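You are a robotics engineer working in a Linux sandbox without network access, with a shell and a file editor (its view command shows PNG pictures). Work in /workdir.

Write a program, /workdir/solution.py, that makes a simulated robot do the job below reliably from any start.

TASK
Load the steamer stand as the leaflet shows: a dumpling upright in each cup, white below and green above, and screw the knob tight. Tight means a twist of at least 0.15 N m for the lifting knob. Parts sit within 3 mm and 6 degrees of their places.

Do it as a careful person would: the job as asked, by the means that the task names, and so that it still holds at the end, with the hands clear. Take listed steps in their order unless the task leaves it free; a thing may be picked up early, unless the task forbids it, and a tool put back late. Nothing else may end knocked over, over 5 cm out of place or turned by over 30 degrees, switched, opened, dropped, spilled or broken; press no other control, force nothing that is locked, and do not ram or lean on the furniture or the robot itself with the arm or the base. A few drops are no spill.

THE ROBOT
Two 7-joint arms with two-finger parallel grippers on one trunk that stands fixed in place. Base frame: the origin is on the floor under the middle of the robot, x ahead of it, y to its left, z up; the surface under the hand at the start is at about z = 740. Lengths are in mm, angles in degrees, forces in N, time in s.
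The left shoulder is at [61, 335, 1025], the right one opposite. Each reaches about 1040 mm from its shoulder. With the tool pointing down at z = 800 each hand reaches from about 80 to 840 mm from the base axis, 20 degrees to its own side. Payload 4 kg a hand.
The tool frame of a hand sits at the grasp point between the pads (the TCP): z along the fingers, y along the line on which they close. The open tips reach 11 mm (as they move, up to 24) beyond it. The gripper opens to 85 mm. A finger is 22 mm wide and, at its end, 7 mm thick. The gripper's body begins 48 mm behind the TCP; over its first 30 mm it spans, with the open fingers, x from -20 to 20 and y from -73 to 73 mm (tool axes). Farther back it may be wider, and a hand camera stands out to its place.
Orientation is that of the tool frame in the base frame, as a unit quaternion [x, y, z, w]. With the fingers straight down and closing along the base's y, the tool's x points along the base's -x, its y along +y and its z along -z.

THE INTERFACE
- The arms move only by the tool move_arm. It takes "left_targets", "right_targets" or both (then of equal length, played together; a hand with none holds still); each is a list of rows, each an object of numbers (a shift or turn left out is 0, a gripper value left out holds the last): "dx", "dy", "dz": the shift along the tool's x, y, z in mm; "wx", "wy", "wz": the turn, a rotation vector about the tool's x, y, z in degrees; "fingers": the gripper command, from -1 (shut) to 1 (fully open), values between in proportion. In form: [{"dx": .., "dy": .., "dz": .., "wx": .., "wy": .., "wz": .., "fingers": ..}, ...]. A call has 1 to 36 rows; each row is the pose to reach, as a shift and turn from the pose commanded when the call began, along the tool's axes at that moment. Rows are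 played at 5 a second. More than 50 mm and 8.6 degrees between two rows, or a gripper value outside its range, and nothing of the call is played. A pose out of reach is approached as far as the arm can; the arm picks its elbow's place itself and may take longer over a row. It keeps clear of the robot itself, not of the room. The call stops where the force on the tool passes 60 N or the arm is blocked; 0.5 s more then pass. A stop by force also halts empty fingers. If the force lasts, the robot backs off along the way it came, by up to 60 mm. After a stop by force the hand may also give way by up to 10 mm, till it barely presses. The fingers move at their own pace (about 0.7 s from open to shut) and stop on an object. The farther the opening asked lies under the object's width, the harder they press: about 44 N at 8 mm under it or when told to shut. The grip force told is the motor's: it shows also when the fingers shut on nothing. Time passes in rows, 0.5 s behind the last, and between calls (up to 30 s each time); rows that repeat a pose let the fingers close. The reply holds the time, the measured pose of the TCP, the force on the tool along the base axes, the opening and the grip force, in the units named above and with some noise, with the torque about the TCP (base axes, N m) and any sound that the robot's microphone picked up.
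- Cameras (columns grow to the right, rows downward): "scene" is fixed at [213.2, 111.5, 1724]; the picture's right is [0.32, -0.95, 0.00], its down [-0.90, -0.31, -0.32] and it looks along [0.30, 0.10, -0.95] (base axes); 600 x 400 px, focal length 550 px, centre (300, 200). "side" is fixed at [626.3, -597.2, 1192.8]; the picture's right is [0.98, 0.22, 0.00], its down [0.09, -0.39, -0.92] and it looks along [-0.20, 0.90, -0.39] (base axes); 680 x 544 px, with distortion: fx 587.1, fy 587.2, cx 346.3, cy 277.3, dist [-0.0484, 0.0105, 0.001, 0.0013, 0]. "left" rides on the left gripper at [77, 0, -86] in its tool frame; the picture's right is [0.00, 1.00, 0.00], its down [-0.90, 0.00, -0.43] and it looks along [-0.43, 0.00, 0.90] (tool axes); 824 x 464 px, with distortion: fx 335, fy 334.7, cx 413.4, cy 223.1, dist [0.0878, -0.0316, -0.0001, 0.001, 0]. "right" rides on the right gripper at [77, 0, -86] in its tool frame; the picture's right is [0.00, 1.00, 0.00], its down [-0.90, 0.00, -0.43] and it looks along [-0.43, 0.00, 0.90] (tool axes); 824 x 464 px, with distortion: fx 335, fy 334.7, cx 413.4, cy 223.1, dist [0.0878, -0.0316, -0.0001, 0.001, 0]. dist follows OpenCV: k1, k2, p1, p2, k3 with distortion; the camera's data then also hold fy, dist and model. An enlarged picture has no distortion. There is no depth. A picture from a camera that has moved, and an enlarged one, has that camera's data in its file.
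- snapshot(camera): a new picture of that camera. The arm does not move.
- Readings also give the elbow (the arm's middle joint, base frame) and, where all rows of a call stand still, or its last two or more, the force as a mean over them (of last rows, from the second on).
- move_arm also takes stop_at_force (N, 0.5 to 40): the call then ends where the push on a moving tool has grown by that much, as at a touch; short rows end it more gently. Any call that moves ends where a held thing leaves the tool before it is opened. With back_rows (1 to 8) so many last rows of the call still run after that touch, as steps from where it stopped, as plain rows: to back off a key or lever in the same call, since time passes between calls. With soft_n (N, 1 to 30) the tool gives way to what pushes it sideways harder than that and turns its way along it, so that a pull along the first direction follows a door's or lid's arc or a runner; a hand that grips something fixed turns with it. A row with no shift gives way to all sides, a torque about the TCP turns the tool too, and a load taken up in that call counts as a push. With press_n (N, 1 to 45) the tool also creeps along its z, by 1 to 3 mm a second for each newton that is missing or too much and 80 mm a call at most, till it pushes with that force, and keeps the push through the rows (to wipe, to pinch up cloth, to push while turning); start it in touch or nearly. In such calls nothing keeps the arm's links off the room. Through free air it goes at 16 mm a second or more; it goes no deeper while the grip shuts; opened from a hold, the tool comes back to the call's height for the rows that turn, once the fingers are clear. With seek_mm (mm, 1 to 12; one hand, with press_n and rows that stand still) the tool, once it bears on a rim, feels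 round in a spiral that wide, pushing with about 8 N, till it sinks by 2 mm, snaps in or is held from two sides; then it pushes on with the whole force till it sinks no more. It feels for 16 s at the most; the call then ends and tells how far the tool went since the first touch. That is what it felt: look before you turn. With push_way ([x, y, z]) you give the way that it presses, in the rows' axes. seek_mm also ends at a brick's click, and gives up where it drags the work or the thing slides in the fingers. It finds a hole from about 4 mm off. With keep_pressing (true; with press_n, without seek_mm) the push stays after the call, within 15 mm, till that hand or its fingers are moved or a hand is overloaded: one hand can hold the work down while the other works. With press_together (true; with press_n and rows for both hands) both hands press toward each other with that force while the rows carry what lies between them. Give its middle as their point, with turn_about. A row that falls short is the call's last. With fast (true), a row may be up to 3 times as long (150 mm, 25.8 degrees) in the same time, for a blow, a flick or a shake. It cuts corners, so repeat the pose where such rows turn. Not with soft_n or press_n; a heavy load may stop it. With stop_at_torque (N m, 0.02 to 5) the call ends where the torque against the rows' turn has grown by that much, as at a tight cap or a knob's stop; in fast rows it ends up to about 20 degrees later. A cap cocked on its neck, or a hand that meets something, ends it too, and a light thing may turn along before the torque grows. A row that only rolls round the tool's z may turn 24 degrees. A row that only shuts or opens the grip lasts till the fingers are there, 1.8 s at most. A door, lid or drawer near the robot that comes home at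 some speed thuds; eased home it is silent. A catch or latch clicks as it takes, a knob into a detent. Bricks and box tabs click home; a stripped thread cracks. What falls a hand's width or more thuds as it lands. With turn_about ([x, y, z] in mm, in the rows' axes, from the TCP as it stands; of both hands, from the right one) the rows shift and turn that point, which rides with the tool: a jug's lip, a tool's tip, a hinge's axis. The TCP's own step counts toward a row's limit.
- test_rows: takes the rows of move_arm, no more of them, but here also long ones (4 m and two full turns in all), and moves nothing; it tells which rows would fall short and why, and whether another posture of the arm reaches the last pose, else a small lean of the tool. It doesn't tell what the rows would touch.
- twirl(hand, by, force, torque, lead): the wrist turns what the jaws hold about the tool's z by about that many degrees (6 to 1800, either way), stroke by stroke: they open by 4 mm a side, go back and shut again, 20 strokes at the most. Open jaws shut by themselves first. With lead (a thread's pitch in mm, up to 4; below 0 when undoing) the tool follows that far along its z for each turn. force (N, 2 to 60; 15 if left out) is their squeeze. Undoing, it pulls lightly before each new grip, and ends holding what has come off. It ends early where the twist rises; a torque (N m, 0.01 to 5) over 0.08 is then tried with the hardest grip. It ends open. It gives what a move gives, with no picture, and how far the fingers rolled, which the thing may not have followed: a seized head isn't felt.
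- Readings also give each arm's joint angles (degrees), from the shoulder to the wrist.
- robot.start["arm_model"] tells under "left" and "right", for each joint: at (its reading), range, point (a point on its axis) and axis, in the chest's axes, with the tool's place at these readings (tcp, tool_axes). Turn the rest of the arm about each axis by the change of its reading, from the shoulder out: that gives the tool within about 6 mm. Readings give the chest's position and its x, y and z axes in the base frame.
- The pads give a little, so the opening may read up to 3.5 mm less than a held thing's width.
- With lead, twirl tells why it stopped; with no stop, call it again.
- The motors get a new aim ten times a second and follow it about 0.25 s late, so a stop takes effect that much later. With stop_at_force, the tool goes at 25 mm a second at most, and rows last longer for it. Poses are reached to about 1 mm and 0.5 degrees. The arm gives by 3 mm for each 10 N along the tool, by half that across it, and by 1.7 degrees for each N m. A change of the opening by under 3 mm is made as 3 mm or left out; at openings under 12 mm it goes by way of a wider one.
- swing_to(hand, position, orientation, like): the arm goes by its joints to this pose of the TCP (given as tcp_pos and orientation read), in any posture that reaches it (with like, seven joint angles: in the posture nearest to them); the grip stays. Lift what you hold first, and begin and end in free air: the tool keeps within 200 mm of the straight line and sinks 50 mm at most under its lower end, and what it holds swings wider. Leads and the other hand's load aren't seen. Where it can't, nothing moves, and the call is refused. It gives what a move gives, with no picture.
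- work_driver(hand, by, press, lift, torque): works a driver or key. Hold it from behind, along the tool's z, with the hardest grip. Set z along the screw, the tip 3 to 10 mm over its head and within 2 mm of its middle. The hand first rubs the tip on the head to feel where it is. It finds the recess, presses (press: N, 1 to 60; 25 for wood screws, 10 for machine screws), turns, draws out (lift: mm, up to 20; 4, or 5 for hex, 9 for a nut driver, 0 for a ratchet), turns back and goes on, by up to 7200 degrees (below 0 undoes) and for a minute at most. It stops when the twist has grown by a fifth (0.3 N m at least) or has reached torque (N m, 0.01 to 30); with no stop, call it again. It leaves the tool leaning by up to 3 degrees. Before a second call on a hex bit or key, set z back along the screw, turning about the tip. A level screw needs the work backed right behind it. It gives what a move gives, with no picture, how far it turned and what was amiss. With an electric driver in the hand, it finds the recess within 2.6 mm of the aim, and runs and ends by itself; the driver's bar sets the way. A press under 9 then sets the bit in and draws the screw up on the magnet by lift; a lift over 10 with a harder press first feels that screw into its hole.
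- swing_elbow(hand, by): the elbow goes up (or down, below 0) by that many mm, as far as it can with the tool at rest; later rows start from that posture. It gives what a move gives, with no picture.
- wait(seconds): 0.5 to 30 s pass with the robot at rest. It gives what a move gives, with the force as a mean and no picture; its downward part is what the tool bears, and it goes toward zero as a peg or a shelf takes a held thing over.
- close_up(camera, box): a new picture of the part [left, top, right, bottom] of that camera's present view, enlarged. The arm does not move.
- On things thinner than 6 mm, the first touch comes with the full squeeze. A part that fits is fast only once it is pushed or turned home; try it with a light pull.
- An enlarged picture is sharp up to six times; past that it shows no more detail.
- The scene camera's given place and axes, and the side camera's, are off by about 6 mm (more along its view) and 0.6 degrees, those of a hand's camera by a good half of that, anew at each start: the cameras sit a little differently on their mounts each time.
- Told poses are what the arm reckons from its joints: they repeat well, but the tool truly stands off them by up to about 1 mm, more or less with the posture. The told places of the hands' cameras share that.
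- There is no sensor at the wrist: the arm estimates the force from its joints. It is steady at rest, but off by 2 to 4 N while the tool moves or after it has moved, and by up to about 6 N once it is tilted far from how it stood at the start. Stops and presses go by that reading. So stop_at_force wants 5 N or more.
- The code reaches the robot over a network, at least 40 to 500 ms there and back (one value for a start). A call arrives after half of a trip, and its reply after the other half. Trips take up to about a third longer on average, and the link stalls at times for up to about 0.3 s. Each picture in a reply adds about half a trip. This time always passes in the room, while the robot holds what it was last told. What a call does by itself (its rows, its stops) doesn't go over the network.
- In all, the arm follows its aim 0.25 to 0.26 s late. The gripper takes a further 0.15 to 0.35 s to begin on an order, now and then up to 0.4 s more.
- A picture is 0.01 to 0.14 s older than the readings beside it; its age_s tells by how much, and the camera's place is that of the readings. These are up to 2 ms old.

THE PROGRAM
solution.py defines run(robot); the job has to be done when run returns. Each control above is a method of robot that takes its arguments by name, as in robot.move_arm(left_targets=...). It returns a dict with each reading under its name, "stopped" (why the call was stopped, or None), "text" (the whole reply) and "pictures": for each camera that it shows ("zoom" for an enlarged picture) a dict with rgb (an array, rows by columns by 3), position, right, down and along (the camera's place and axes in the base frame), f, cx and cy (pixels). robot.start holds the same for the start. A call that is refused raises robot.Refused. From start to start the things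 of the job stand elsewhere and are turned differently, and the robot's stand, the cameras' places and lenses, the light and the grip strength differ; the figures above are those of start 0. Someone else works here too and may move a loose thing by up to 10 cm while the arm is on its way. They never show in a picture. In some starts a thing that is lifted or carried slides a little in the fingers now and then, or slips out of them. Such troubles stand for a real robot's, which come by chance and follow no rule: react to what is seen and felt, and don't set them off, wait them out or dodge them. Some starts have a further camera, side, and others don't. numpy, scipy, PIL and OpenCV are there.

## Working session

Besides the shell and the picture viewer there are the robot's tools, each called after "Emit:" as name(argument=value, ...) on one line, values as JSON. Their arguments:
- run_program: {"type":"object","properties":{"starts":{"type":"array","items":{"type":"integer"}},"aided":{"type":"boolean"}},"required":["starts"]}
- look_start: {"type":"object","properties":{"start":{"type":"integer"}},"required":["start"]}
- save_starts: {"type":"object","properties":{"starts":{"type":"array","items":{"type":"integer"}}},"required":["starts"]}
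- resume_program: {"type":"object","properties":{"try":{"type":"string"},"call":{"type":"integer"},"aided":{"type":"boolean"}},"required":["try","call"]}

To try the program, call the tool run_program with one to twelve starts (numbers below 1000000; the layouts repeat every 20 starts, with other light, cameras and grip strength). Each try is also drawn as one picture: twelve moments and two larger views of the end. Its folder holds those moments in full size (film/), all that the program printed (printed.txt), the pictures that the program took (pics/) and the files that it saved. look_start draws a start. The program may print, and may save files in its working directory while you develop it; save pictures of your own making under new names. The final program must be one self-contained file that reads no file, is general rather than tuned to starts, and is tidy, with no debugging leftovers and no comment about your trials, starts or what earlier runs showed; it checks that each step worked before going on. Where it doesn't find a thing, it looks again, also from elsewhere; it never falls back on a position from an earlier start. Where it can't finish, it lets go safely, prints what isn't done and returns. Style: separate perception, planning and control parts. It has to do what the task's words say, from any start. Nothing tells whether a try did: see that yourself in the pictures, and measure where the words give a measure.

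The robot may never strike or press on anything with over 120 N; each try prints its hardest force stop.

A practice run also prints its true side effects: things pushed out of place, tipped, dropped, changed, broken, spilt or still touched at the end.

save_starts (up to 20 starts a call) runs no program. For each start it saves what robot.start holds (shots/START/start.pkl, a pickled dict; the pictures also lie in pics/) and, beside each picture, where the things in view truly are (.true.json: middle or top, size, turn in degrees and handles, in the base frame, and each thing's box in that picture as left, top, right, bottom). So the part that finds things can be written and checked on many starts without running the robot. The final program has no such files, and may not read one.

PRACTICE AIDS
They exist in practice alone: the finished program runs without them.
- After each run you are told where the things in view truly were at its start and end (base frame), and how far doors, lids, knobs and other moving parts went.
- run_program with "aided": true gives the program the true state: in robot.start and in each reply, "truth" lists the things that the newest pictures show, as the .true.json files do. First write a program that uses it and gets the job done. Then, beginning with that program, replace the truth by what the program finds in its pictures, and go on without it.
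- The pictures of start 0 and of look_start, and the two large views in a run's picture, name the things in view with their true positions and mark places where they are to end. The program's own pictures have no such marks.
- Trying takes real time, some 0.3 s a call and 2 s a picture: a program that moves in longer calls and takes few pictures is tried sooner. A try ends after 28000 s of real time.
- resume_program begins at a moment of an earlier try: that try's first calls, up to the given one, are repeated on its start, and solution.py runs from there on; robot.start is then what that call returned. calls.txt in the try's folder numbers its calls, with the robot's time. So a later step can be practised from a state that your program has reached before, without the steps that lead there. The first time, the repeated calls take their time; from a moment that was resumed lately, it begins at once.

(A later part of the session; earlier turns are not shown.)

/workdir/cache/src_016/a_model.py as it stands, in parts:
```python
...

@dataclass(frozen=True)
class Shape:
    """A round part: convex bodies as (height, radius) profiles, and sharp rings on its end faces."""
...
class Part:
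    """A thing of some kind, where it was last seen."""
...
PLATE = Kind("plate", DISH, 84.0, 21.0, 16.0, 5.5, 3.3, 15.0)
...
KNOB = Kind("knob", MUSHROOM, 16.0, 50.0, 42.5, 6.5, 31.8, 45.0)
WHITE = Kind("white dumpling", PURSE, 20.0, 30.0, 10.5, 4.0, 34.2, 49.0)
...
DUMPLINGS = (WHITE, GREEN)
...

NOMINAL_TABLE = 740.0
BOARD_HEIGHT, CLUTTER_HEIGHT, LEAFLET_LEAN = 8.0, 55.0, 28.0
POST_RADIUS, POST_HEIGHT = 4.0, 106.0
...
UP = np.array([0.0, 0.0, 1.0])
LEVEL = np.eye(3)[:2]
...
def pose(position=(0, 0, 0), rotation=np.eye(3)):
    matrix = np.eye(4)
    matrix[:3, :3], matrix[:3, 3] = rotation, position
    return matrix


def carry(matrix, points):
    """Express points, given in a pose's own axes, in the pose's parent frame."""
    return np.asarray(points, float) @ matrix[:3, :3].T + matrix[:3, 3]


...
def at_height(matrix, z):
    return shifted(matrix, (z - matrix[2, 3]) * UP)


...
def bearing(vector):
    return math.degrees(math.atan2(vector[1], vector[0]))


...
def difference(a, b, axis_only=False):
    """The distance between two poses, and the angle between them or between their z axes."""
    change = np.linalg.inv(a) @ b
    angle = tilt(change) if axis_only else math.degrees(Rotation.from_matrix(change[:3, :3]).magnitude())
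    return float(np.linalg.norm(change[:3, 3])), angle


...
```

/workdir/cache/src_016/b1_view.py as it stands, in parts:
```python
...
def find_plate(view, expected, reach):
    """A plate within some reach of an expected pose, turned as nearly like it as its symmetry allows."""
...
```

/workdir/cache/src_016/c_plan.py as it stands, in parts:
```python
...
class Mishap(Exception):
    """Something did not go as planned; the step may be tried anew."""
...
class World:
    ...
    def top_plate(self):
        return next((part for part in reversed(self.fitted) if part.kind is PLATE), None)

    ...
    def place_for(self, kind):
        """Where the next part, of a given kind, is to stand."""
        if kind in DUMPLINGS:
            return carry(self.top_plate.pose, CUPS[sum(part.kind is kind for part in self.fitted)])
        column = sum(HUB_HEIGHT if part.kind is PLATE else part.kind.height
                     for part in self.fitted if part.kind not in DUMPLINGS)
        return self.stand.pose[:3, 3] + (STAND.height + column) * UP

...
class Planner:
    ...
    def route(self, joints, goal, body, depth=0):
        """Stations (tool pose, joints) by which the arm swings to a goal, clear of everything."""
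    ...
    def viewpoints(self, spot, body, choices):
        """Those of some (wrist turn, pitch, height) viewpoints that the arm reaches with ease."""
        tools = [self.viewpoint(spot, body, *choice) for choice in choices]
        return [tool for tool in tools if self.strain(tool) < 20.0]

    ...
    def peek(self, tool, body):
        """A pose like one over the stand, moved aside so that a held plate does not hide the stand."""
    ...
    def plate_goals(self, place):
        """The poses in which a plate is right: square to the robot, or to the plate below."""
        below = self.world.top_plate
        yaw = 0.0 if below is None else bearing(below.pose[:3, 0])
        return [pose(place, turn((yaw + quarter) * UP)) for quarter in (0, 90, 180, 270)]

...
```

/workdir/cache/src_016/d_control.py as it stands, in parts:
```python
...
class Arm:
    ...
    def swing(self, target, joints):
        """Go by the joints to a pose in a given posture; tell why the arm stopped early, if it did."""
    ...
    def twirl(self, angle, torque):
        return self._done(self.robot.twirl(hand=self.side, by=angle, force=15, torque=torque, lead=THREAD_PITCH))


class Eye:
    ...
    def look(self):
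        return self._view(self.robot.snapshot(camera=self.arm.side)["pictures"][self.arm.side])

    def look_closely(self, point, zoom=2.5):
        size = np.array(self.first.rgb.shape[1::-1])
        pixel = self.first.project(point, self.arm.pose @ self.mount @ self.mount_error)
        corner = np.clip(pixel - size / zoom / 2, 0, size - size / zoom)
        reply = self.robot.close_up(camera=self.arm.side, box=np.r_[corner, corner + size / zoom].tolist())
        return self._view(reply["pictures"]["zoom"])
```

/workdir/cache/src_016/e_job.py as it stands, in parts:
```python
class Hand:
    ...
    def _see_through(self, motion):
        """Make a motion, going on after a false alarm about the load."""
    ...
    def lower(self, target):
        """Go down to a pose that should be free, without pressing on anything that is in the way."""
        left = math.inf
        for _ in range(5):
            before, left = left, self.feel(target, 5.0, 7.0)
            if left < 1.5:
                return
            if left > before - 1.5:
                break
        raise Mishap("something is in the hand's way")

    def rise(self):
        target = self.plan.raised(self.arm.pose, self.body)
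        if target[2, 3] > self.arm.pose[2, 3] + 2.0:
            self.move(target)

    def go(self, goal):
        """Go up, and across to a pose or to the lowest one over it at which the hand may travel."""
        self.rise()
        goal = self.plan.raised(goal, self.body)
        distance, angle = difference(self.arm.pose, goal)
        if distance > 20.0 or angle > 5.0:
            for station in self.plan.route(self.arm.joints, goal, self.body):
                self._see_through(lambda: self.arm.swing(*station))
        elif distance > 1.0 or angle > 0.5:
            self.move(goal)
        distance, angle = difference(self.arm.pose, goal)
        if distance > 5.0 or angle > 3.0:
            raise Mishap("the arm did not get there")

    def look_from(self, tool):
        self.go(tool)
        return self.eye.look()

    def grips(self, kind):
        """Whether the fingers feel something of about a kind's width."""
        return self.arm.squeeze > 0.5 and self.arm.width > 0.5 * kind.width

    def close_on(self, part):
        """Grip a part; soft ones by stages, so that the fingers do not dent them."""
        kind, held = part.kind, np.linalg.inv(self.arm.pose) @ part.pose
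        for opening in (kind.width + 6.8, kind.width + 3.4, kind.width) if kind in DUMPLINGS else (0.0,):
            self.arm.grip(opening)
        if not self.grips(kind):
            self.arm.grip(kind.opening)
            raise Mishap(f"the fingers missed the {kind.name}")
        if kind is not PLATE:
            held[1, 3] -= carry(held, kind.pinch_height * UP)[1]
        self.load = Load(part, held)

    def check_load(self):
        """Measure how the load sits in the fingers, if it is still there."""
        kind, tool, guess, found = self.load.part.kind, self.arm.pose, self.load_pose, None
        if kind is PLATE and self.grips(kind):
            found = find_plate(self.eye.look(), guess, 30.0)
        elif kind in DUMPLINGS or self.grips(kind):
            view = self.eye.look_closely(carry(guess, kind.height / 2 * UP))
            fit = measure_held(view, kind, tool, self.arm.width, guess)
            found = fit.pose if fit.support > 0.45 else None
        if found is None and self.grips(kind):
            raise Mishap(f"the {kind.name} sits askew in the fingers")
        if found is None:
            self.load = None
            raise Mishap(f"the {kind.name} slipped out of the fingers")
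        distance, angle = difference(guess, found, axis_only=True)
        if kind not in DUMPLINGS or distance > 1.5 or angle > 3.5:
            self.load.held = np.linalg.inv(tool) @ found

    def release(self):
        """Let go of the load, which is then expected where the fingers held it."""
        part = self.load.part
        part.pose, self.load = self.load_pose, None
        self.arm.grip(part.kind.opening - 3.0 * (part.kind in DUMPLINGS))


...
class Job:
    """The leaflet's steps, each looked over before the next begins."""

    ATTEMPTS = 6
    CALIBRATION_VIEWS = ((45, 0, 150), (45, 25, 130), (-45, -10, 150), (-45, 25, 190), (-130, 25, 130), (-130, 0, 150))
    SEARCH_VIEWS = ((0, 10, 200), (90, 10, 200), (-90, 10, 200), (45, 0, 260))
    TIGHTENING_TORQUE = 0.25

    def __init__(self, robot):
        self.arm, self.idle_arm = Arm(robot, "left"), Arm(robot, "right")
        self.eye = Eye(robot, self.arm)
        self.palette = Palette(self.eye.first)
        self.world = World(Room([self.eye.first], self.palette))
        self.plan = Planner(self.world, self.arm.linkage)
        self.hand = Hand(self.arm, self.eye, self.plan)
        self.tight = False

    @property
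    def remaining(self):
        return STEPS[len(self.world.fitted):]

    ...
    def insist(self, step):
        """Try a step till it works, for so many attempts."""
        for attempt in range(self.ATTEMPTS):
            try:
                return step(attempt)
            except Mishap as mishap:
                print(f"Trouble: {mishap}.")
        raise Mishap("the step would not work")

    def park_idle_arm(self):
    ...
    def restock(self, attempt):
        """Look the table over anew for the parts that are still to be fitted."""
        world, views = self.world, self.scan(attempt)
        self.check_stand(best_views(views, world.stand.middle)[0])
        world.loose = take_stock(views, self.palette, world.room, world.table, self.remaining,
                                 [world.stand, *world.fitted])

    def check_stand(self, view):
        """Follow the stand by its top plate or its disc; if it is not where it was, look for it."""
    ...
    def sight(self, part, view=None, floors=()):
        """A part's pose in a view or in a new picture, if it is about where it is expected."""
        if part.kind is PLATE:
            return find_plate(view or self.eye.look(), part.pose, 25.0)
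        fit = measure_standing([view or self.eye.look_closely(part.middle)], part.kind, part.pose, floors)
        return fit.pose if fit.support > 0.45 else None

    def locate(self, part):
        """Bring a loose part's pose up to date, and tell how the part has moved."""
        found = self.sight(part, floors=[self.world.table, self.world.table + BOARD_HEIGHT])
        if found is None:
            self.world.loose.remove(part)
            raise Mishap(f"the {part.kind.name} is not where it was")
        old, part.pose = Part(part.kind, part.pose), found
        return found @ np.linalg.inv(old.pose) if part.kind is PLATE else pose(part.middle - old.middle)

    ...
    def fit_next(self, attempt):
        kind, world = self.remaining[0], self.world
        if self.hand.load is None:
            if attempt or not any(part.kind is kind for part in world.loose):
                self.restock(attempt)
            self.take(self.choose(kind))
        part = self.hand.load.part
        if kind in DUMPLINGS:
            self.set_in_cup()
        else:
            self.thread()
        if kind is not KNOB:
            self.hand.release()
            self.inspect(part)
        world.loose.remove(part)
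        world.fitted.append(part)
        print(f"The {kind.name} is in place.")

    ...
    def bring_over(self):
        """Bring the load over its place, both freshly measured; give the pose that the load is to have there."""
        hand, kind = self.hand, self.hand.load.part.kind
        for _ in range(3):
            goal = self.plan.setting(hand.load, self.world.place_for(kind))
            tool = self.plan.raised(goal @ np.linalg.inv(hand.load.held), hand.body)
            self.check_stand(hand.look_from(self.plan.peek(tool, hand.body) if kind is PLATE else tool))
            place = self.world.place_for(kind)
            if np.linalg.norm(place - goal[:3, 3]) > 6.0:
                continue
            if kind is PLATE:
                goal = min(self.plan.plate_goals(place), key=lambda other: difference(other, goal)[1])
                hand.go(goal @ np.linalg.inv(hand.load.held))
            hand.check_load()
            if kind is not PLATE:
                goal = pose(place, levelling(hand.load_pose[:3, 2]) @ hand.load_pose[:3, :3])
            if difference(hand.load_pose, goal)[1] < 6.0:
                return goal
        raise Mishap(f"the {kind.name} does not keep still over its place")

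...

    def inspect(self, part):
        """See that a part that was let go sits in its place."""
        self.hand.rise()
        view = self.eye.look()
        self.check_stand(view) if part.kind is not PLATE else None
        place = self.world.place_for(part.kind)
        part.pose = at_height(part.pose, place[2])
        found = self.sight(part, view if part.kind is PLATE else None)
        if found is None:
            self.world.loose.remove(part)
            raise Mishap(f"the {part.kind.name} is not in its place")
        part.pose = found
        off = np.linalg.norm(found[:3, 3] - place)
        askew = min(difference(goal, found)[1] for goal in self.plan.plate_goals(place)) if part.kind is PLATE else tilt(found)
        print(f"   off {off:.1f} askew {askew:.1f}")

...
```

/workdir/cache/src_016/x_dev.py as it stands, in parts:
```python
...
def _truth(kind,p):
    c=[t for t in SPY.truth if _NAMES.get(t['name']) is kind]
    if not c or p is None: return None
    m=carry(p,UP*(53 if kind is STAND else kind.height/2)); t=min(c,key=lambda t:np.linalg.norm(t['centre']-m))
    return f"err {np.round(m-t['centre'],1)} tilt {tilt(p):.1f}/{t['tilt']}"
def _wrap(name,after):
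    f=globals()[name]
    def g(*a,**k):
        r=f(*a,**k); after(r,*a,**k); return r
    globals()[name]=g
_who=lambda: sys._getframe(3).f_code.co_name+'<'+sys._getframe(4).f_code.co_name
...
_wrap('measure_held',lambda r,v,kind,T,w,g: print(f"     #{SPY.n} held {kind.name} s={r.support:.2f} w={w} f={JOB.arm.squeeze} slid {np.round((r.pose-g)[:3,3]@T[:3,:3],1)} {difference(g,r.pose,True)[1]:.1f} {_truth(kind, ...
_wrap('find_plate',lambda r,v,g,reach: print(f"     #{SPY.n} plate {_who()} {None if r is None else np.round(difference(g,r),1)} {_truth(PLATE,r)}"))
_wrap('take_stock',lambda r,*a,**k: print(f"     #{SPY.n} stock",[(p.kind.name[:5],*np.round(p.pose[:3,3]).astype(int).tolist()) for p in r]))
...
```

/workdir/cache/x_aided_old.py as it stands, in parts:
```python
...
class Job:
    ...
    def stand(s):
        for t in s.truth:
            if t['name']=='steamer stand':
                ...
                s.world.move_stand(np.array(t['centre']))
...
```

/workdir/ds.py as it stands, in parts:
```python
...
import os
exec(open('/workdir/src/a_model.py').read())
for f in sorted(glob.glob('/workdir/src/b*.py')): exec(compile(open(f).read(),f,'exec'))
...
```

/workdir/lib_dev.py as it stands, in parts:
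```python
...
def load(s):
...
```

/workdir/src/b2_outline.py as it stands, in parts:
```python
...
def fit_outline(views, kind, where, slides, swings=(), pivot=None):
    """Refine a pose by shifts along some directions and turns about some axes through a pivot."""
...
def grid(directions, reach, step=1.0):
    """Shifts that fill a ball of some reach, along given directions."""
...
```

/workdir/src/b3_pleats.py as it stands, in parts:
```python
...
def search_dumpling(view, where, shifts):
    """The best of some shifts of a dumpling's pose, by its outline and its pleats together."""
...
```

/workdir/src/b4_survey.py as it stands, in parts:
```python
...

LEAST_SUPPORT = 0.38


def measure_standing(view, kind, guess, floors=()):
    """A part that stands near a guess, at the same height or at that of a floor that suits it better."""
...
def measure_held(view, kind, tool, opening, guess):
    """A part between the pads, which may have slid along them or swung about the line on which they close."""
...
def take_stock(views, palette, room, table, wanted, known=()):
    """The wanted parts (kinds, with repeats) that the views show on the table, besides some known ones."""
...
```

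```bash
cd /workdir && for r in 013_start0 014_start0 015_start3; do echo == $r; cut -c1-250 runs/$r/printed.txt | grep -v '^\.\.\.' | head -40; tail -45 runs/$r/solution.py | head -50 | cut -c1-200; done | head -190
```

```text
== 013_start0
0 2.5 34.4 0.1 34.4 0.0 stopped in row 2 (left hand): the held thing left the tool; the commanded pose is now the measured one [-0.6, -0.8, 0.8]
                if rows > 0.5 and step > 10:
                    shares = np.r_[shares[0] / 3, shares[:-1], 1 - shares[0] / 3, 1.0]
                points += [here + change * share for share in shares]
                here = target
        while points:
            count = 1
            while (count < min(len(points), self.MAX_ROWS)
                   and np.abs(points[count] - origin)[3:].sum() < self.MAX_TURN):
                count += 1
            count = self._clear_rows(points[:count], may_swing=step > 10)
            if not count:
                return "the elbow would meet the wall"
            batch, points = points[:count], points[count:]
            stopped = self._play(batch if points else batch + batch[-1:], **options)
            if stopped:
                return stopped
            origin = batch[-1]
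        return None

    def feel(self, target, step=3.0, force=6.0):
        """Creep to a pose; tell whether something was touched on the way."""
        return self.move(target, step=step, stop_at_force=force) is not None

    def grip(self, opening):
        command = float(np.clip(2 * opening / FULL_OPENING - 1, -1, 1))
        for _ in range(3):
            if not self._send([{"fingers": command}] * 2):
                break
        self.reply = self.robot.wait(seconds=0.5)

    def twirl(self, angle, torque):
        self.reply = self.robot.twirl(hand=self.side, by=angle, force=15, torque=torque, lead=THREAD_PITCH)
        self.aim = self.pose
        return self.reply["stopped"]


def run(robot):
    def g(*ws):
        r=robot.move_arm(left_targets=[{'fingers':w/42.5-1} for w in ws]); return r
    for i in range(40):
        t0=robot.wait(seconds=.5)['time_s']
        r=g(34,34); r2=robot.wait(seconds=.5)
        print(i,round(r['time_s']-t0,1),r['left_width'],r['left_grasp_force'],r2['left_width'],r2['left_grasp_force'],r['stopped'],r2['left_contact_force'])
        if r2['left_grasp_force']<.5 and r['left_grasp_force']<.5: break
        g(49)
== 014_start0
[(42, 42.5, 0.1, 0.1, ''), (39, 39.6, 0.0, 0.0, ''), (36, 34.7, 2.5, 1.6, '')]
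[(42, 41.6, 0.0, 0.0, ''), (39, 38.9, 0.1, 0.1, ''), (36, 36.0, 1.0, 0.7, '')]
[(41.5, 41.9, 0.1, 0.0, ''), (38.4, 38.9, 0.1, 0.1, ''), (35.3, 35.3, 1.8, 1.4, '')]
[(41.5, 41.2, 0.0, 0.0, ''), (38.4, 38.3, 0.0, 0.1, ''), (35.3, 35.6, 1.2, 1.2, '')]
[(40.5, 40.3, 0.1, 0.0, ''), (37.4, 37.6, 0.0, 0.3, ''), (34.3, 34.4, 2.5, 2.0, '')]
[(40.5, 40.3, 0.1, 0.0, ''), (37.4, 37.6, 0.9, 0.8, ''), (34.3, 34.7, 1.7, 1.4, '')]
[(40, 39.6, 0.1, 0.1, ''), (34, 34.4, 1.4, 1.9, '')]
[(40, 40.3, 0.0, 0.0, ''), (34, 34.4, 2.3, 2.1, 'S')]
[(36, 36.4, 1.0, 1.2, '')]
[(36, 36.7, 0.9, 0.8, '')]
[(35, 34.4, 1.9, 2.1, '')]
[(35, 38.9, 0.2, 1.0, 'S')]
[(39.2, 39.6, 0.1, 0.0, ''), (36.1, 36.0, 1.1, 0.9, ''), (33, 33.7, 2.5, 2.6, '')]
[(39.2, 39.6, 0.0, 0.1, ''), (36.1, 36.7, 1.0, 1.1, ''), (33, 33.7, 2.5, 2.3, '')]
[(34, 34.4, 0.0, 0.0, 'S')]
[(34, 34.4, 0.1, 0.1, '')]
                points += [here + change * share for share in shares]
                here = target
        while points:
            count = 1
            while (count < min(len(points), self.MAX_ROWS)
                   and np.abs(points[count] - origin)[3:].sum() < self.MAX_TURN):
                count += 1
            count = self._clear_rows(points[:count], may_swing=step > 10)
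            if not count:
                return "the elbow would meet the wall"
            batch, points = points[:count], points[count:]
            stopped = self._play(batch if points else batch + batch[-1:], **options)
            if stopped:
                return stopped
            origin = batch[-1]
        return None

    def feel(self, target, step=3.0, force=6.0):
        """Creep to a pose; tell whether something was touched on the way."""
        return self.move(target, step=step, stop_at_force=force) is not None

    def grip(self, opening):
        command = float(np.clip(2 * opening / FULL_OPENING - 1, -1, 1))
        for _ in range(3):
            if not self._send([{"fingers": command}] * 2):
                break
        self.reply = self.robot.wait(seconds=0.5)

    def twirl(self, angle, torque):
        self.reply = self.robot.twirl(hand=self.side, by=angle, force=15, torque=torque, lead=THREAD_PITCH)
        self.aim = self.pose
        return self.reply["stopped"]


def run(robot):
    def g(*ws):
        r=robot.move_arm(left_targets=[{'fingers':w/42.5-1} for w in ws]); return r
    P=[(42,39,36),(41.5,38.4,35.3),(40.5,37.4,34.3),(40,34),(36,),(35,),(39.2,36.1,33),(34,)]
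    for p in P:
      for rep in range(2):
        out=[]
        for w in p:
            r=g(w,w); r2=robot.wait(seconds=.5); out.append((w,r['left_width'],r['left_grasp_force'],r2['left_grasp_force'],'S' if r['stopped'] else ''))
        print(out)
        g(49)
== 015_start3
start 224.4 [531.8, 434.8, 884.4] [-24.1, 34.4, -18.0, 92.5, 12.6, 55.0, 91.6] [273.0, 431.9, 1373.1] None 49.2
True
   want [ -4.3  33.1  12.9  93.3  -8.6  54.6 110.2]
-30 226.6 [532.2, 434.5, 883.9] [-4.4, 33.1, 12.6, 93.3, -8.2, 54.5, 109.8] [290.1, 353.0, 1377.1] None 49.2
   want [ -1.9  33.3  16.7  93.4 -11.1  54.9 112.4]
-40 227.5 [532.3, 434.1, 884.0] [-3.5, 33.1, 13.9, 93.3, -9.1, 54.6, 110.6] [290.8, 350.0, 1375.9] None 49.2
   want [-11.8  32.9   1.4  93.   -0.9  54.1 103.5]
0 228.9 [532.0, 435.0, 884.2] [-12.2, 33.1, 0.8, 92.7, -0.5, 54.5, 103.2] [283.0, 384.1, 1376.9] None 49.2
   want [24.  32.5 12.8 94.5 -8.5 54.  -8.1]
-30 235.4 [519.9, 200.0, 883.8] [24.2, 32.5, 13.1, 94.4, -8.7, 54.2, -7.6] [270.0, 241.9, 1378.8] None 49.2
   want [  39.3   20.8    1.4  114.7   -0.7   44.4 -127.5]
0 242.2 [349.8, 100.3, 884.0] [40.1, 20.6, 2.2, 115.0, -0.9, 44.2, -127.3] [177.0, 237.9, 1418.1] None 49.2
   want [ -4.3  33.1  12.9  93.3  -8.6  54.6 110.2]
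-30 255.0 [532.4, 435.3, 884.3] [-4.7, 33.2, 12.6, 92.9, -8.6, 55.0, 110.4] [290.9, 354.0, 1376.0] None 49.2
            while (count < min(len(points), self.MAX_ROWS)
                   and np.abs(points[count] - origin)[3:].sum() < self.MAX_TURN):
                count += 1
            count = self._clear_rows(points[:count], may_swing=step > 10)
            if not count:
                return "the elbow would meet the wall"
            batch, points = points[:count], points[count:]
            stopped = self._play(batch if points else batch + batch[-1:], **options)
            if stopped:
                return stopped
            origin = batch[-1]
        return None

    def feel(self, target, step=3.0, force=6.0):
        """Creep to a pose; tell whether something was touched on the way."""
        return self.move(target, step=step, stop_at_force=force) is not None

    def grip(self, opening):
        command = float(np.clip(2 * opening / FULL_OPENING - 1, -1, 1))
        for _ in range(3):
            if not self._send([{"fingers": command}] * 2):
                break
        self.reply = self.robot.wait(seconds=0.5)

    def twirl(self, angle, torque):
        self.reply = self.robot.twirl(hand=self.side, by=angle, force=15, torque=torque, lead=THREAD_PITCH)
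        self.aim = self.pose
        return self.reply["stopped"]


def run(robot):
    def say(r,tag): print(tag,r['time_s'],r['left_tcp_pos'],r['left_joint angles'],r['left_elbow'],r['stopped'],r['left_width'])
    r=robot.start; say(r,'start'); print('arm_model' in r)
    M={'at': [22.02, 15.04, 51.61, 79.2, -11.73, 91.24, -151.67], 'point': [[60.0, 330.0, -128.4], [62.0, 335.0, 0.0], [115.0, 320.4, 203.2], [168.6, 294.5, 405.0], [355.0, 388.0, 408.5], [448.3, 438.
    K=Linkage({'arm_model':{'left':M},'chest position':[0,0,1024.8]},'left')
    def ik(q,T,lean):
        def res(q):
            F=K.forward(q)[0]
            return np.r_[F[:3,3]-T[:3,3],5*Rotation.from_matrix(F[:3,:3]@T[:3,:3].T).as_rotvec(degrees=True),K.elbow(q)[1]-lean]
        return least_squares(res,q).x
    for p,yaw,lean in (([532,435,884],90,-30),([532,435,884],90,-40),([532,435,884],90,0),([520,200,884],180,-30),([350,100,884],270,0),([532,435,884],90,-30)):
        T=tool_pose(p,yaw); q0=np.array(r['left_joint angles']); q0[6]=wrap(bearing(T[:3,3]-K.shoulder)-180-yaw); q=ik(q0,T,lean); print('   want',np.round(q,1))
        try:
            r=robot.swing_to(hand='left',position=p,orientation=Rotation.from_matrix(T[:3,:3]).as_quat().tolist(),like=q.tolist()); say(r,lean)
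        except robot.Refused as e: print('refused',e)
```

```bash
cd /workdir && python - <<'EOF'
p='src/e_job.py'; s=open(p).read()

# ---- Hand ----
s=s.replace('''            for station in self.plan.route(self.arm.joints, goal, self.body):
                self._see_through(lambda: self.arm.swing(*station))
''','''            for station in self.plan.route(self.arm.joints, goal, self.body):
                self._see_through(lambda: self.arm.swing(*station))
''')
a=s.index('    def check_load(self):'); b=s.index('    def release(self):')
s=s[:a]+'''    def check_load(self):
        """Measure how the load sits in the fingers, if it is still there."""
        kind, tool, guess, found = self.load.part.kind, self.arm.pose, self.load_pose, None
        felt = self.grips(kind)
        if kind is PLATE and felt:
            found = find_plate(self.eye.look(), guess, 30.0)
        elif kind in DUMPLINGS or felt:
            view = self.eye.look_closely(carry(guess, kind.height / 2 * UP))
            fit = measure_held(view, kind, tool, self.arm.width, guess)
            if kind in DUMPLINGS and fit.support < DUMPLING_SUPPORT:
                found = guess if felt else None
            elif fit.support > LEAST_SUPPORT:
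                found = fit.pose
        if found is None and felt:
            raise Mishap(f"the {kind.name} sits askew in the fingers")
        if found is None:
            self.load = None
            raise Astray(f"the {kind.name} slipped out of the fingers")
        if kind not in DUMPLINGS or difference(guess, found)[0] > 1.6:
            self.load.held = np.linalg.inv(tool) @ found

'''+s[b:]
s=s.replace('''            raise Mishap(f"the fingers missed the {kind.name}")''','''            raise Astray(f"the fingers missed the {kind.name}")''')
s=s.replace('''raise Mishap("something is in the hand's way")''','''raise Astray("something is in the hand's way")''')

# ---- Job ----
s=s.replace('''        self.tight = False
''','''        self.up_to_date, self.tight = True, False
''')
s=s.replace('''            except Mishap as mishap:
                print(f"Trouble: {mishap}.")
''','''            except Mishap as mishap:
                self.up_to_date &= not isinstance(mishap, Astray)
                print(f"Trouble: {mishap}.")
''')
s=s.replace('''        world.loose = take_stock(views, self.palette, world.room, world.table, self.remaining,
                                 [world.stand, *world.fitted])
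''','''        world.loose = take_stock(views, self.palette, world.room, world.table, self.remaining,
                                 [world.stand, *world.fitted])
        self.up_to_date = True
''')
s=s.replace('''        fit = measure_standing([view or self.eye.look_closely(part.middle)], part.kind, part.pose, floors)
        return fit.pose if fit.support > 0.45 else None
''','''        fit = measure_standing(view or self.eye.look_closely(part.middle), part.kind, part.pose, floors)
        return fit.pose if fit.support > LEAST_SUPPORT else None
''')
s=s.replace('''            self.world.loose.remove(part)
            raise Mishap(f"the {part.kind.name} is not where it was")''','''            raise Astray(f"the {part.kind.name} is not where it was")''')
s=s.replace('''            if attempt or not any(part.kind is kind for part in world.loose):''','''            if not self.up_to_date or not any(part.kind is kind for part in world.loose):''')
s=s.replace('''            self.check_stand(hand.look_from(self.plan.peek(tool, hand.body) if kind is PLATE else tool))
''','''            view = hand.look_from(self.plan.peek(tool, hand.body) if kind is PLATE else tool)
            self.check_stand(view)
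''')
a=s.index('    def inspect(self, part):')
s=s[:a]+'''    def seated(self, part, view):
        """The pose of a part that a view shows in or near its place on the stand."""
        place = self.world.place_for(part.kind)
        if part.kind in DUMPLINGS:
            fit = search_dumpling(view, pose(place), grid(LEVEL, 8.0, 0.5))
            return fit.pose if fit.support > DUMPLING_SUPPORT else None
        return self.sight(Part(part.kind, at_height(part.pose, place[2])), view if part.kind is PLATE else None)

    def misplacement(self, kind, found):
        """How far a pose is from a kind's place, as a share of what is allowed."""
        place = self.world.place_for(kind)
        askew = min(difference(goal, found)[1] for goal in self.plan.plate_goals(place)) if kind is PLATE else 0.0
        return max(np.linalg.norm(found[:3, 3] - place) / PLACE_TOLERANCE, askew / TURN_TOLERANCE)

    def inspect(self, part):
        """See that a part that was let go sits in its place; a doubt is settled from other sides."""
        self.hand.rise()
        sightings = []
        for tool in [self.arm.pose, *self.plan.viewpoints(part.middle, self.hand.body, self.SECOND_VIEWS)]:
            view = self.hand.look_from(tool)
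            if part.kind is not PLATE:
                self.check_stand(view)
            found = self.seated(part, view)
            if found is not None:
                sightings.append(found[:3, 3])
                part.pose = pose(np.mean(sightings, axis=0), found[:3, :3])
                if self.misplacement(part.kind, part.pose) < 0.75:
                    return
        if not sightings:
            raise Astray(f"the {part.kind.name} is not in its place")
        raise Mishap(f"the {part.kind.name} sits off its place")

    def tighten(self, attempt):
        for _ in range(5):
            stopped = self.arm.twirl(1080, self.TIGHTENING_TORQUE)
            print("   twirl", stopped, self.arm.pose[:3, 3], self.arm.reply["text"][:600])
            if stopped and "torque" in stopped:
                self.tight = True
                break
        knob = self.hand.load.part
        self.hand.release()
        self.hand.rise()
        view = self.eye.look_closely(knob.middle)
        fit = measure_standing(view, KNOB, knob.pose)
        print("   knob", fit.support, fit_outline([view], KNOB, fit.pose, np.eye(3)).pose[:3, 3])
        self.check_stand(self.eye.look())
        print("   yaw", bearing(self.world.top_plate.pose[:3, 0]))


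def run(robot):
    job = Job(robot)
    try:
        job.run()
    except Mishap as mishap:
        print(f"Not done: {mishap}.")
'''
s=s.replace('''    TIGHTENING_TORQUE = 0.25
''','''    SECOND_VIEWS = ((60, 10, 110), (-60, 10, 110))
    TIGHTENING_TORQUE = 0.25
''')
open(p,'w').write(s)

p='src/c_plan.py'; s=open(p).read()
s=s.replace('''@dataclass
class Load:''','''class Astray(Mishap):
    """A mishap which shows that things are no longer where they were seen."""


@dataclass
class Load:''')
open(p,'w').write(s)
p='src/a_model.py'; s=open(p).read()
s=s.replace('''NOMINAL_TABLE = 740.0
''','''PLACE_TOLERANCE, TURN_TOLERANCE = 3.0, 6.0
NOMINAL_TABLE = 740.0
''')
open(p,'w').write(s)
p='src/b4_survey.py'; s=open(p).read()
s=s.replace('LEAST_SUPPORT = 0.38\n','LEAST_SUPPORT, DUMPLING_SUPPORT = 0.38, 0.58\n')
open(p,'w').write(s)

p='src/x_dev.py'; s=open(p).read()
s=s.replace("_wrap('find_plate'","_wrap('search_dumpling',lambda r,v,g,S: sys._getframe(2).f_code.co_name!='measure_held' and print(f\"     #{SPY.n} cup {_who()} s={r.support:.2f} off {np.round((r.pose-g)[:2,3],1)} {_truth(JOB.remaining[0] if JOB.remaining[0] in DUMPLINGS else WHITE,r.pose)}\"))\n_wrap('find_plate'")
open(p,'w').write(s)
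EOF
./build.sh
```

```text
1581 solution.py
```

Emit:
run_program(starts=[0,4], aided=true)

```text
start 0: the program ran to its end; ended at 980 s after 428 calls; force stops 0; side effects: none; picture: runs/017_start0/film.png
truly, at the start (base frame, mm): steamer stand middle [522.0, 164.0, 793.0], turned -86.0 degrees; short sleeve middle [408.0, 216.0, 758.0], turned -101.0 degrees; steamer plate middle [427.0, 378.0, 751.0], turned -93.0 degrees; white potato dumpling middle [581.0, 454.0, 763.0], turned -92.0 degrees; white potato dumpling middle [580.0, 398.0, 763.0], turned -55.0 degrees; white potato dumpling middle [578.0, 342.0, 763.0], turned -18.0 degrees; white potato dumpling middle [576.0, 286.0, 763.0], turned 19.0 degrees; long sleeve middle [396.0, 159.0, 765.0], turned -101.0 degrees; steamer plate middle [425.0, -53.0, 751.0], turned -93.0 degrees; green potato dumpling middle [584.0, 59.0, 763.0], turned -90.0 degrees; green potato dumpling middle [584.0, 3.0, 763.0], turned -53.0 degrees; green potato dumpling middle [584.0, -53.0, 763.0], turned -16.0 degrees; green potato dumpling middle [584.0, -109.0, 763.0], turned 21.0 degrees; lifting knob middle [385.0, 102.0, 773.0], turned -101.0 degrees; white dumpling board middle [579.0, 370.0, 744.0], turned -92.0 degrees; peg board middle [396.0, 159.0, 750.0], turned -101.0 degrees
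truly, at the end (base frame, mm): steamer stand middle [519.0, 170.0, 793.0], turned -92.0 degrees; short sleeve middle [519.0, 170.0, 762.0], turned -116.0 degrees; steamer plate middle [518.0, 171.0, 783.0], turned -97.0 degrees; white potato dumpling middle [489.0, 209.0, 790.0], turned -83.0 degrees; white potato dumpling middle [548.0, 133.0, 790.0], turned -165.0 degrees; white potato dumpling middle [482.0, 140.0, 790.0], turned -37.0 degrees; white potato dumpling middle [555.0, 200.0, 790.0], turned -5.0 degrees; long sleeve middle [519.0, 170.0, 802.0], turned -152.0 degrees; steamer plate middle [519.0, 171.0, 830.0], turned -97.0 degrees; green potato dumpling middle [556.0, 201.0, 837.0], turned 9.0 degrees; green potato dumpling middle [481.0, 142.0, 837.0], turned 47.0 degrees; green potato dumpling middle [548.0, 133.0, 837.0], turned -31.0 degrees; green potato dumpling middle [489.0, 209.0, 837.0], turned 17.0 degrees; lifting knob middle [519.0, 170.0, 857.0], turned -126.0 degrees; peg board middle [396.0, 159.0, 750.0], turned -101.0 degrees; steamer stand leaflet middle [739.0, 164.0, 873.0], turned -88.0 degrees
.............................................................................................................................................................................................................................................................................................................................................................................................................................................................................................................................................................................................................................................................................................................................................................................................................................................................................................................................................................................................................................................................................................................................................................................................................................................................................................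......................................................................................................................................................................................................................................................................................................................................................................................................................................................................................................................................................................................................................................................................................................................................................................................................................................................................................................................................................................................................................................................................................................................................................................................................................................................................................................

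start 4: the program ran to its end; ended at 409 s after 188 calls; force stops 0; side effects: none; picture: runs/017_start4/film.png
truly, at the start (base frame, mm): steamer stand middle [535.0, 165.0, 793.0], turned -90.0 degrees; short sleeve middle [361.0, 158.0, 758.0], turned -95.0 degrees; steamer plate middle [411.0, 391.0, 751.0], turned -103.0 degrees; white potato dumpling middle [573.0, 470.0, 763.0], turned -90.0 degrees; white potato dumpling middle [573.0, 414.0, 763.0], turned -53.0 degrees; white potato dumpling middle [572.0, 358.0, 763.0], turned -16.0 degrees; white potato dumpling middle [572.0, 302.0, 763.0], turned 21.0 degrees; long sleeve middle [356.0, 100.0, 765.0], turned -95.0 degrees; steamer plate middle [400.0, -91.0, 751.0], turned -90.0 degrees; green potato dumpling middle [585.0, 17.0, 763.0], turned -99.0 degrees; green potato dumpling middle [577.0, -38.0, 763.0], turned -62.0 degrees; green potato dumpling middle [568.0, -94.0, 763.0], turned -25.0 degrees; green potato dumpling middle [559.0, -149.0, 763.0], turned 12.0 degrees; lifting knob middle [350.0, 43.0, 773.0], turned -95.0 degrees; peg board middle [356.0, 100.0, 750.0], turned -95.0 degrees; green dumpling board middle [572.0, -66.0, 744.0], turned -99.0 degrees
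truly, at the end (base frame, mm): steamer stand middle [523.0, 133.0, 793.0], turned -94.0 degrees; short sleeve middle [523.0, 133.0, 762.0], turned -75.0 degrees; steamer plate middle [428.0, 142.0, 757.0], turned -93.0 degrees; white potato dumpling middle [573.0, 470.0, 763.0], turned -90.0 degrees; white potato dumpling middle [573.0, 414.0, 763.0], turned -53.0 degrees; white potato dumpling middle [572.0, 358.0, 763.0], turned -16.0 degrees; white potato dumpling middle [572.0, 302.0, 763.0], turned 21.0 degrees; long sleeve middle [336.0, 95.0, 765.0], turned -82.0 degrees; steamer plate middle [523.0, 133.0, 784.0], turned -86.0 degrees; green potato dumpling middle [585.0, 17.0, 763.0], turned -99.0 degrees; green potato dumpling middle [577.0, -38.0, 763.0], turned -62.0 degrees; green potato dumpling middle [568.0, -94.0, 763.0], turned -25.0 degrees; green potato dumpling middle [559.0, -149.0, 763.0], turned 12.0 degrees; lifting knob middle [345.0, 38.0, 773.0], turned -81.0 degrees; steamer stand leaflet middle [745.0, 126.0, 873.0], turned -89.0 degrees; ribbed tin middle [410.0, -440.0, 764.0], turned -90.0 degrees
...............................................................................................................................................................................................................................................................................................................................................................................................................................................................................................................................................................................................................................................................................................................................................................................................................................................................................................................................................................................................................................................................................................................................................................................................................................................................................................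....................................................................................................................................................................................................................................................................................................................................................................................................................................................................................................................................................................................................................................................................................................................................................................................................................................................................................................................................................................................................................................................................................................................................................................................................................................................................................................
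```

```bash
cd /workdir && cut -c1-700 runs/017_start0/printed.txt | grep -v '^\.\.\.' | grep -v "sight<check_stand\|sight<locate" | tail -75
```

```text
     #338 stock [('green', 584, -109, 748), ('green', 584, 35, 748), ('knob', 386, 102, 748)]
     #352 held green dumpling s=0.62 w=34.4 f=2.4 slid [0. 0. 0.] 0.0 err [ 0.4 -0.1  0. ] tilt 0.0/0
     #355 held green dumpling s=0.72 w=34.4 f=2.3 slid [1. 0. 0.] 0.0 err [1.4 0.2 0.3] tilt 0.2/0
     #360 cup seated<inspect s=0.62 off [ 0.  -0.5] err [ 0.8  0.2 -0.7] tilt 0.0/0
The green dumpling is in place.
     #375 held green dumpling s=0.65 w=34.4 f=3.1 slid [0.5 0.  0.1] 0.0 err [ 0.8 -0.5  0. ] tilt 0.0/0
     #378 held green dumpling s=0.63 w=34.4 f=2.6 slid [1.  0.  0.2] 0.0 err [ 1.2 -0.9  0.2] tilt 0.3/0
     #383 cup seated<inspect s=0.74 off [0.5 0. ] err [ 0.2  0.2 -0.5] tilt 0.0/0
The green dumpling is in place.
   #392 t=740.5 move_arm stop: stopped in row 7 (left hand): the held thing left the tool; the comman | None | tcp [385.4, 101.8, 863.1] w 0.0 f 35.1 F [0.8, 0.7, -0.4]
Trouble: the knob slipped out of the fingers.
     #405 stock [('knob', 386, 102, 748)]
     #415 held knob s=0.82 w=31.7 f=43.2 slid [ 0.5  0.3 -0.5] 0.3 err [0.6 0.  0.2] tilt 0.5/1
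     #418 held knob s=0.83 w=31.7 f=43.5 slid [-0.8  0.1  0.5] 0.1 err [ 0.5 -0.  -0.9] tilt 0.1/1
   #420 t=790.3 move_arm stop: stopped in row 7 (left hand): the force on the tool changed by as much | None | tcp [522.9, 163.9, 897.8] w 31.7 f 43.8 F [0.5, -2.8, 1.8]
The knob is in place.
   twirl None [519.6 169.9 896. ] time_s: 855.9
left_tcp_pos: [519.6, 169.9, 896.0]
left_orientation: [0.385, 0.923, -0.002, -0.002]
left_contact_force: [1.6, 0.4, -0.2]
left_mean force: [1.6, 0.35, -0.23]
left_wrist_torque: [0.08, 0.21, -0.01]
left_width: 46.8
left_grasp_force: 0.1
left_joint angles: [-12.8, 45.2, -56.3, 89.9, 39.7, 66.9, 173.4]
left_elbow: [346.0, 402.7, 1325.2]
right_tcp_pos: [479.1, -445.4, 1075.3]
right_orientation: [0.487, 0.873, 0.003, 0.001]
right_contact_force: [-1.3, 2.3, -0.7]
right_mean force: [-1.36, 2.25, -0.63]
right_wrist_torque: [-0.31, -0.02, 0.03]
right_width: 85.1
right_grasp_force: 0.1
rig
   twirl None [519.4 170.1 894.7] time_s: 918.2
left_tcp_pos: [519.4, 170.1, 894.7]
left_orientation: [0.384, 0.923, -0.001, -0.003]
left_contact_force: [2.0, -1.0, 1.4]
left_mean force: [1.65, -0.89, 1.81]
left_wrist_torque: [0.32, 0.31, 0.06]
left_width: 46.4
left_grasp_force: 0.0
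left_joint angles: [-13.5, 46.5, -58.6, 89.7, 41.6, 68.3, 171.9]
left_elbow: [351.0, 407.9, 1317.8]
right_tcp_pos: [479.1, -445.4, 1075.3]
right_orientation: [0.487, 0.873, 0.003, 0.001]
right_contact_force: [-0.3, 2.1, -0.7]
right_mean force: [-0.37, 2.08, -0.56]
right_wrist_torque: [-0.38, 0.05, 0.08]
right_width: 85.1
right_grasp_force: 0.1
righ
   #423 t=975.1 twirl stop: the twist at the wrist rose to the torque asked for | None | tcp [519.6, 170.6, 894.8] w 46.1 f 0.0 F [0.2, 0.7, 1.9]
   twirl the twist at the wrist rose to the torque asked for [519.6 170.6 894.8] time_s: 975.1
left_tcp_pos: [519.6, 170.6, 894.8]
left_orientation: [-0.175, 0.984, 0.0, -0.003]
left_contact_force: [0.2, 0.7, 1.9]
left_mean force: [0.34, 0.47, 1.72]
left_wrist_torque: [0.04, -0.01, 0.08]
left_width: 46.1
left_grasp_force: 0.0
left_joint angles: [-6.2, 39.6, -41.8, 90.2, 28.6, 61.5, 116.8]
left_elbow: [322.0, 364.9, 1351.9]
right_tcp_pos: [479.1, -445.4, 1075.3]
right_orientation: [0.487, 0.873, 0.003, 0.001]
right_contact_force: [-0.3, 1.6, -2.1]
right_mean force: [-0.19, 1.62, -2.11]
right_wrist_torque: [-0.27, 0.08, 0.14]
right_width: 85.1
right_grasp_force: 0.0
right_jo
     #427 standing knob tighten<insist s=0.53 err [-2.6 -1.5  4.1] tilt 0.8/0
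   knob 0.5254364325194886 [519.01365977 170.14497978 830.56400669]
   yaw -6.663988694594728
END 428 979.5
```

```bash
cd /workdir && cut -c1-330 runs/017_start4/printed.txt | grep -v '^\.\.\.' | tail -75
```

```text
     #15 stock [('plate', 416, 394, 739), ('plate', 405, -87, 740)]
     #17 plate calibrate<survey [0.5 0. ] err [ 4.7  3.6 -1.2] tilt 0.6/0
     #19 plate calibrate<survey [1.8 0.3] err [ 5.2  2.8 -2.5] tilt 0.3/0
     #22 plate calibrate<survey [7.6 0.8] err [-2.3  4.8 -0.7] tilt 0.6/0
     #24 plate calibrate<survey [7.2 0.7] err [-1.6  5.7 -2.5] tilt 0.3/0
     #26 plate calibrate<survey [10.8  0.8] err [-4.1 -1.5 -2.2] tilt 0.2/0
     #28 plate calibrate<survey [10.8  1. ] err [-3.9 -2.  -1.3] tilt 0.5/0
     calib 6 [ 0.9 -2.5 -1.8] table 739.9 res 0.26
     #28 stock [('plate', 412, 391, 740), ('plate', 400, -91, 740), ('white', 572, 416, 748), ('white', 572, 472, 748), ('white', 572, 361, 748), ('green', 560, -147, 748), ('green', 585, 19, 748), ('green', 568, -92, 748), ('green', 576, -36, 748), ('white', 572, 304, 748), ('stand', 535, 167, 740), ('knob', 349, 42, 748), ('sh
     #33 standing short sleeve sight<locate s=0.71 err [0.7 0.3 0.4] tilt 0.0/0
     #36 standing short sleeve sight<locate s=0.79 err [0.9 0.7 0.4] tilt 0.0/0
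     #41 held short sleeve s=0.80 w=19.6 f=26.6 slid [-0.1 -0.6 -1. ] 0.1 err [ 0.2  0.7 -0.1] tilt 0.1/0
     #43 standing stand sight<check_stand s=0.80 err [ 0.4  0.6 -0.1] tilt 0.0/0
     #44 held short sleeve s=0.77 w=19.6 f=26.5 slid [-0.1  0.3 -0.4] 0.0 err [ 0.8  0.3 -0.1] tilt 0.3/0
     #51 standing stand sight<check_stand s=0.80 err [ 0.3  0.6 -0.1] tilt 0.0/0
     #52 standing short sleeve sight<seated s=0.51 err [0.5 0.1 0.4] tilt 0.2/0
The short sleeve is in place.
     #56 plate sight<locate [1.  0.1] err [ 0.   0.5 -1.2] tilt 0.1/0
     #61 plate check_load<take [7.7 6.6] err [ 4.7 -1.4  4.6] tilt 5.2/2
     #64 standing stand sight<check_stand s=0.77 err [ 1.2  0.6 -0.1] tilt 0.0/0
     #66 plate check_load<bring_over [17.9 12.7] err [  7.5 -15.4  12.8] tilt 11.5/6
     #69 standing stand sight<check_stand s=0.76 err [ 1.1  0.4 -0.1] tilt 0.0/0
     #71 plate check_load<bring_over [5.4 2.5] err [  6.2 -12.5   8.9] tilt 1.8/6
   #74 t=151.7 move_arm stop: stopped in row 16 (left hand): the force on the tool changed by as muc | None | tcp [491.4, 104.6, 830.4] w 6.0 f 25.5 F [-0.1, 3.7, 1.7]
   #75 t=153.9 move_arm stop: stopped in row 9 (left hand): the held thing left the tool; the comman | None | tcp [492.7, 101.0, 805.3] w 0.0 f 21.8 F [1.5, 0.9, 0.9]
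Trouble: the plate slipped out of the fingers.
     #88 standing stand sight<check_stand s=0.31 err [ 5.   5.7 -0.1] tilt 0.0/0
     #90 stock [('plate', 399, -90, 740), ('white', 572, 361, 748), ('white', 573, 305, 748), ('white', 572, 473, 748), ('white', 571, 417, 748), ('green', 559, -146, 748), ('green', 576, -35, 748), ('green', 568, -91, 748), ('green', 585, 20, 748), ('knob', 351, 43, 748), ('long ', 356, 101, 748)]
     #94 plate sight<locate [0.5 0.2] err [-0.4  1.5 -0.7] tilt 0.1/0
     #99 plate check_load<take [2.5 1.5] err [-0.5  1.7 -0.7] tilt 1.7/2
     #102 standing stand sight<check_stand s=0.76 err [ 1.1  0.5 -0.1] tilt 0.0/0
     #104 plate check_load<bring_over [1.  0.3] err [-0.4  1.4 -0.9] tilt 0.3/0
   #106 t=216.4 move_arm stop: stopped in row 5 (left hand): the force on the tool changed by as much | None | tcp [476.9, 105.6, 877.5] w 4.4 f 24.5 F [1.3, 1.9, -1.5]
   #107 t=218.9 move_arm stop: stopped in row 9 (left hand): the force on the tool changed by as much | None | tcp [476.8, 105.4, 858.2] w 4.4 f 23.9 F [-0.6, 4.1, -0.9]
   #108 t=223.2 move_arm stop: stopped in row 18 (left hand): the force on the tool changed by as muc | None | tcp [476.6, 104.9, 815.9] w 4.8 f 24.5 F [-0.9, 3.1, 1.9]
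     #112 plate sight<seated [4.1 2.8] err [  1.1   4.3 -10.2] tilt 2.3/7
     #114 plate sight<seated [13.2  5.6] err [1.3 0.9 0.1] tilt 7.6/7
     #116 plate sight<seated [ 0.9 10.3] err [  1.1   3.8 -12.6] tilt 6.5/7
Trouble: the plate sits off its place.
     #120 plate sight<locate [16.9  7.8] err [6.7 3.  7.9] tilt 3.8/7
     #122 plate sight<locate [12.  11.2] err [-0.   0.9 -0.1] tilt 7.4/7
     #124 plate sight<locate [0.6 0.2] err [-0.   1.4  0.2] tilt 7.4/7
   #128 t=263.8 move_arm stop: stopped in row 9 (left hand): the held thing left the tool; the comman | None | tcp [506.8, 89.1, 909.2] w 0.0 f 21.8 F [1.2, -1.3, -0.1]
Trouble: the plate slipped out of the fingers.
     #140 standing stand sight<check_stand s=0.18 err [14.1 38.2 -0.1] tilt 0.0/0
Trouble: the stand is not to be seen.
     #160 standing stand sight<check_stand s=0.33 err [19.3 31.3 -0.1] tilt 0.0/0
Trouble: the stand is not to be seen.
     #180 standing stand sight<check_stand s=0.27 err [10.9 36.9 -0.1] tilt 0.0/0
Trouble: the stand is not to be seen.
Not done: the step would not work.
END 188 409.0
```

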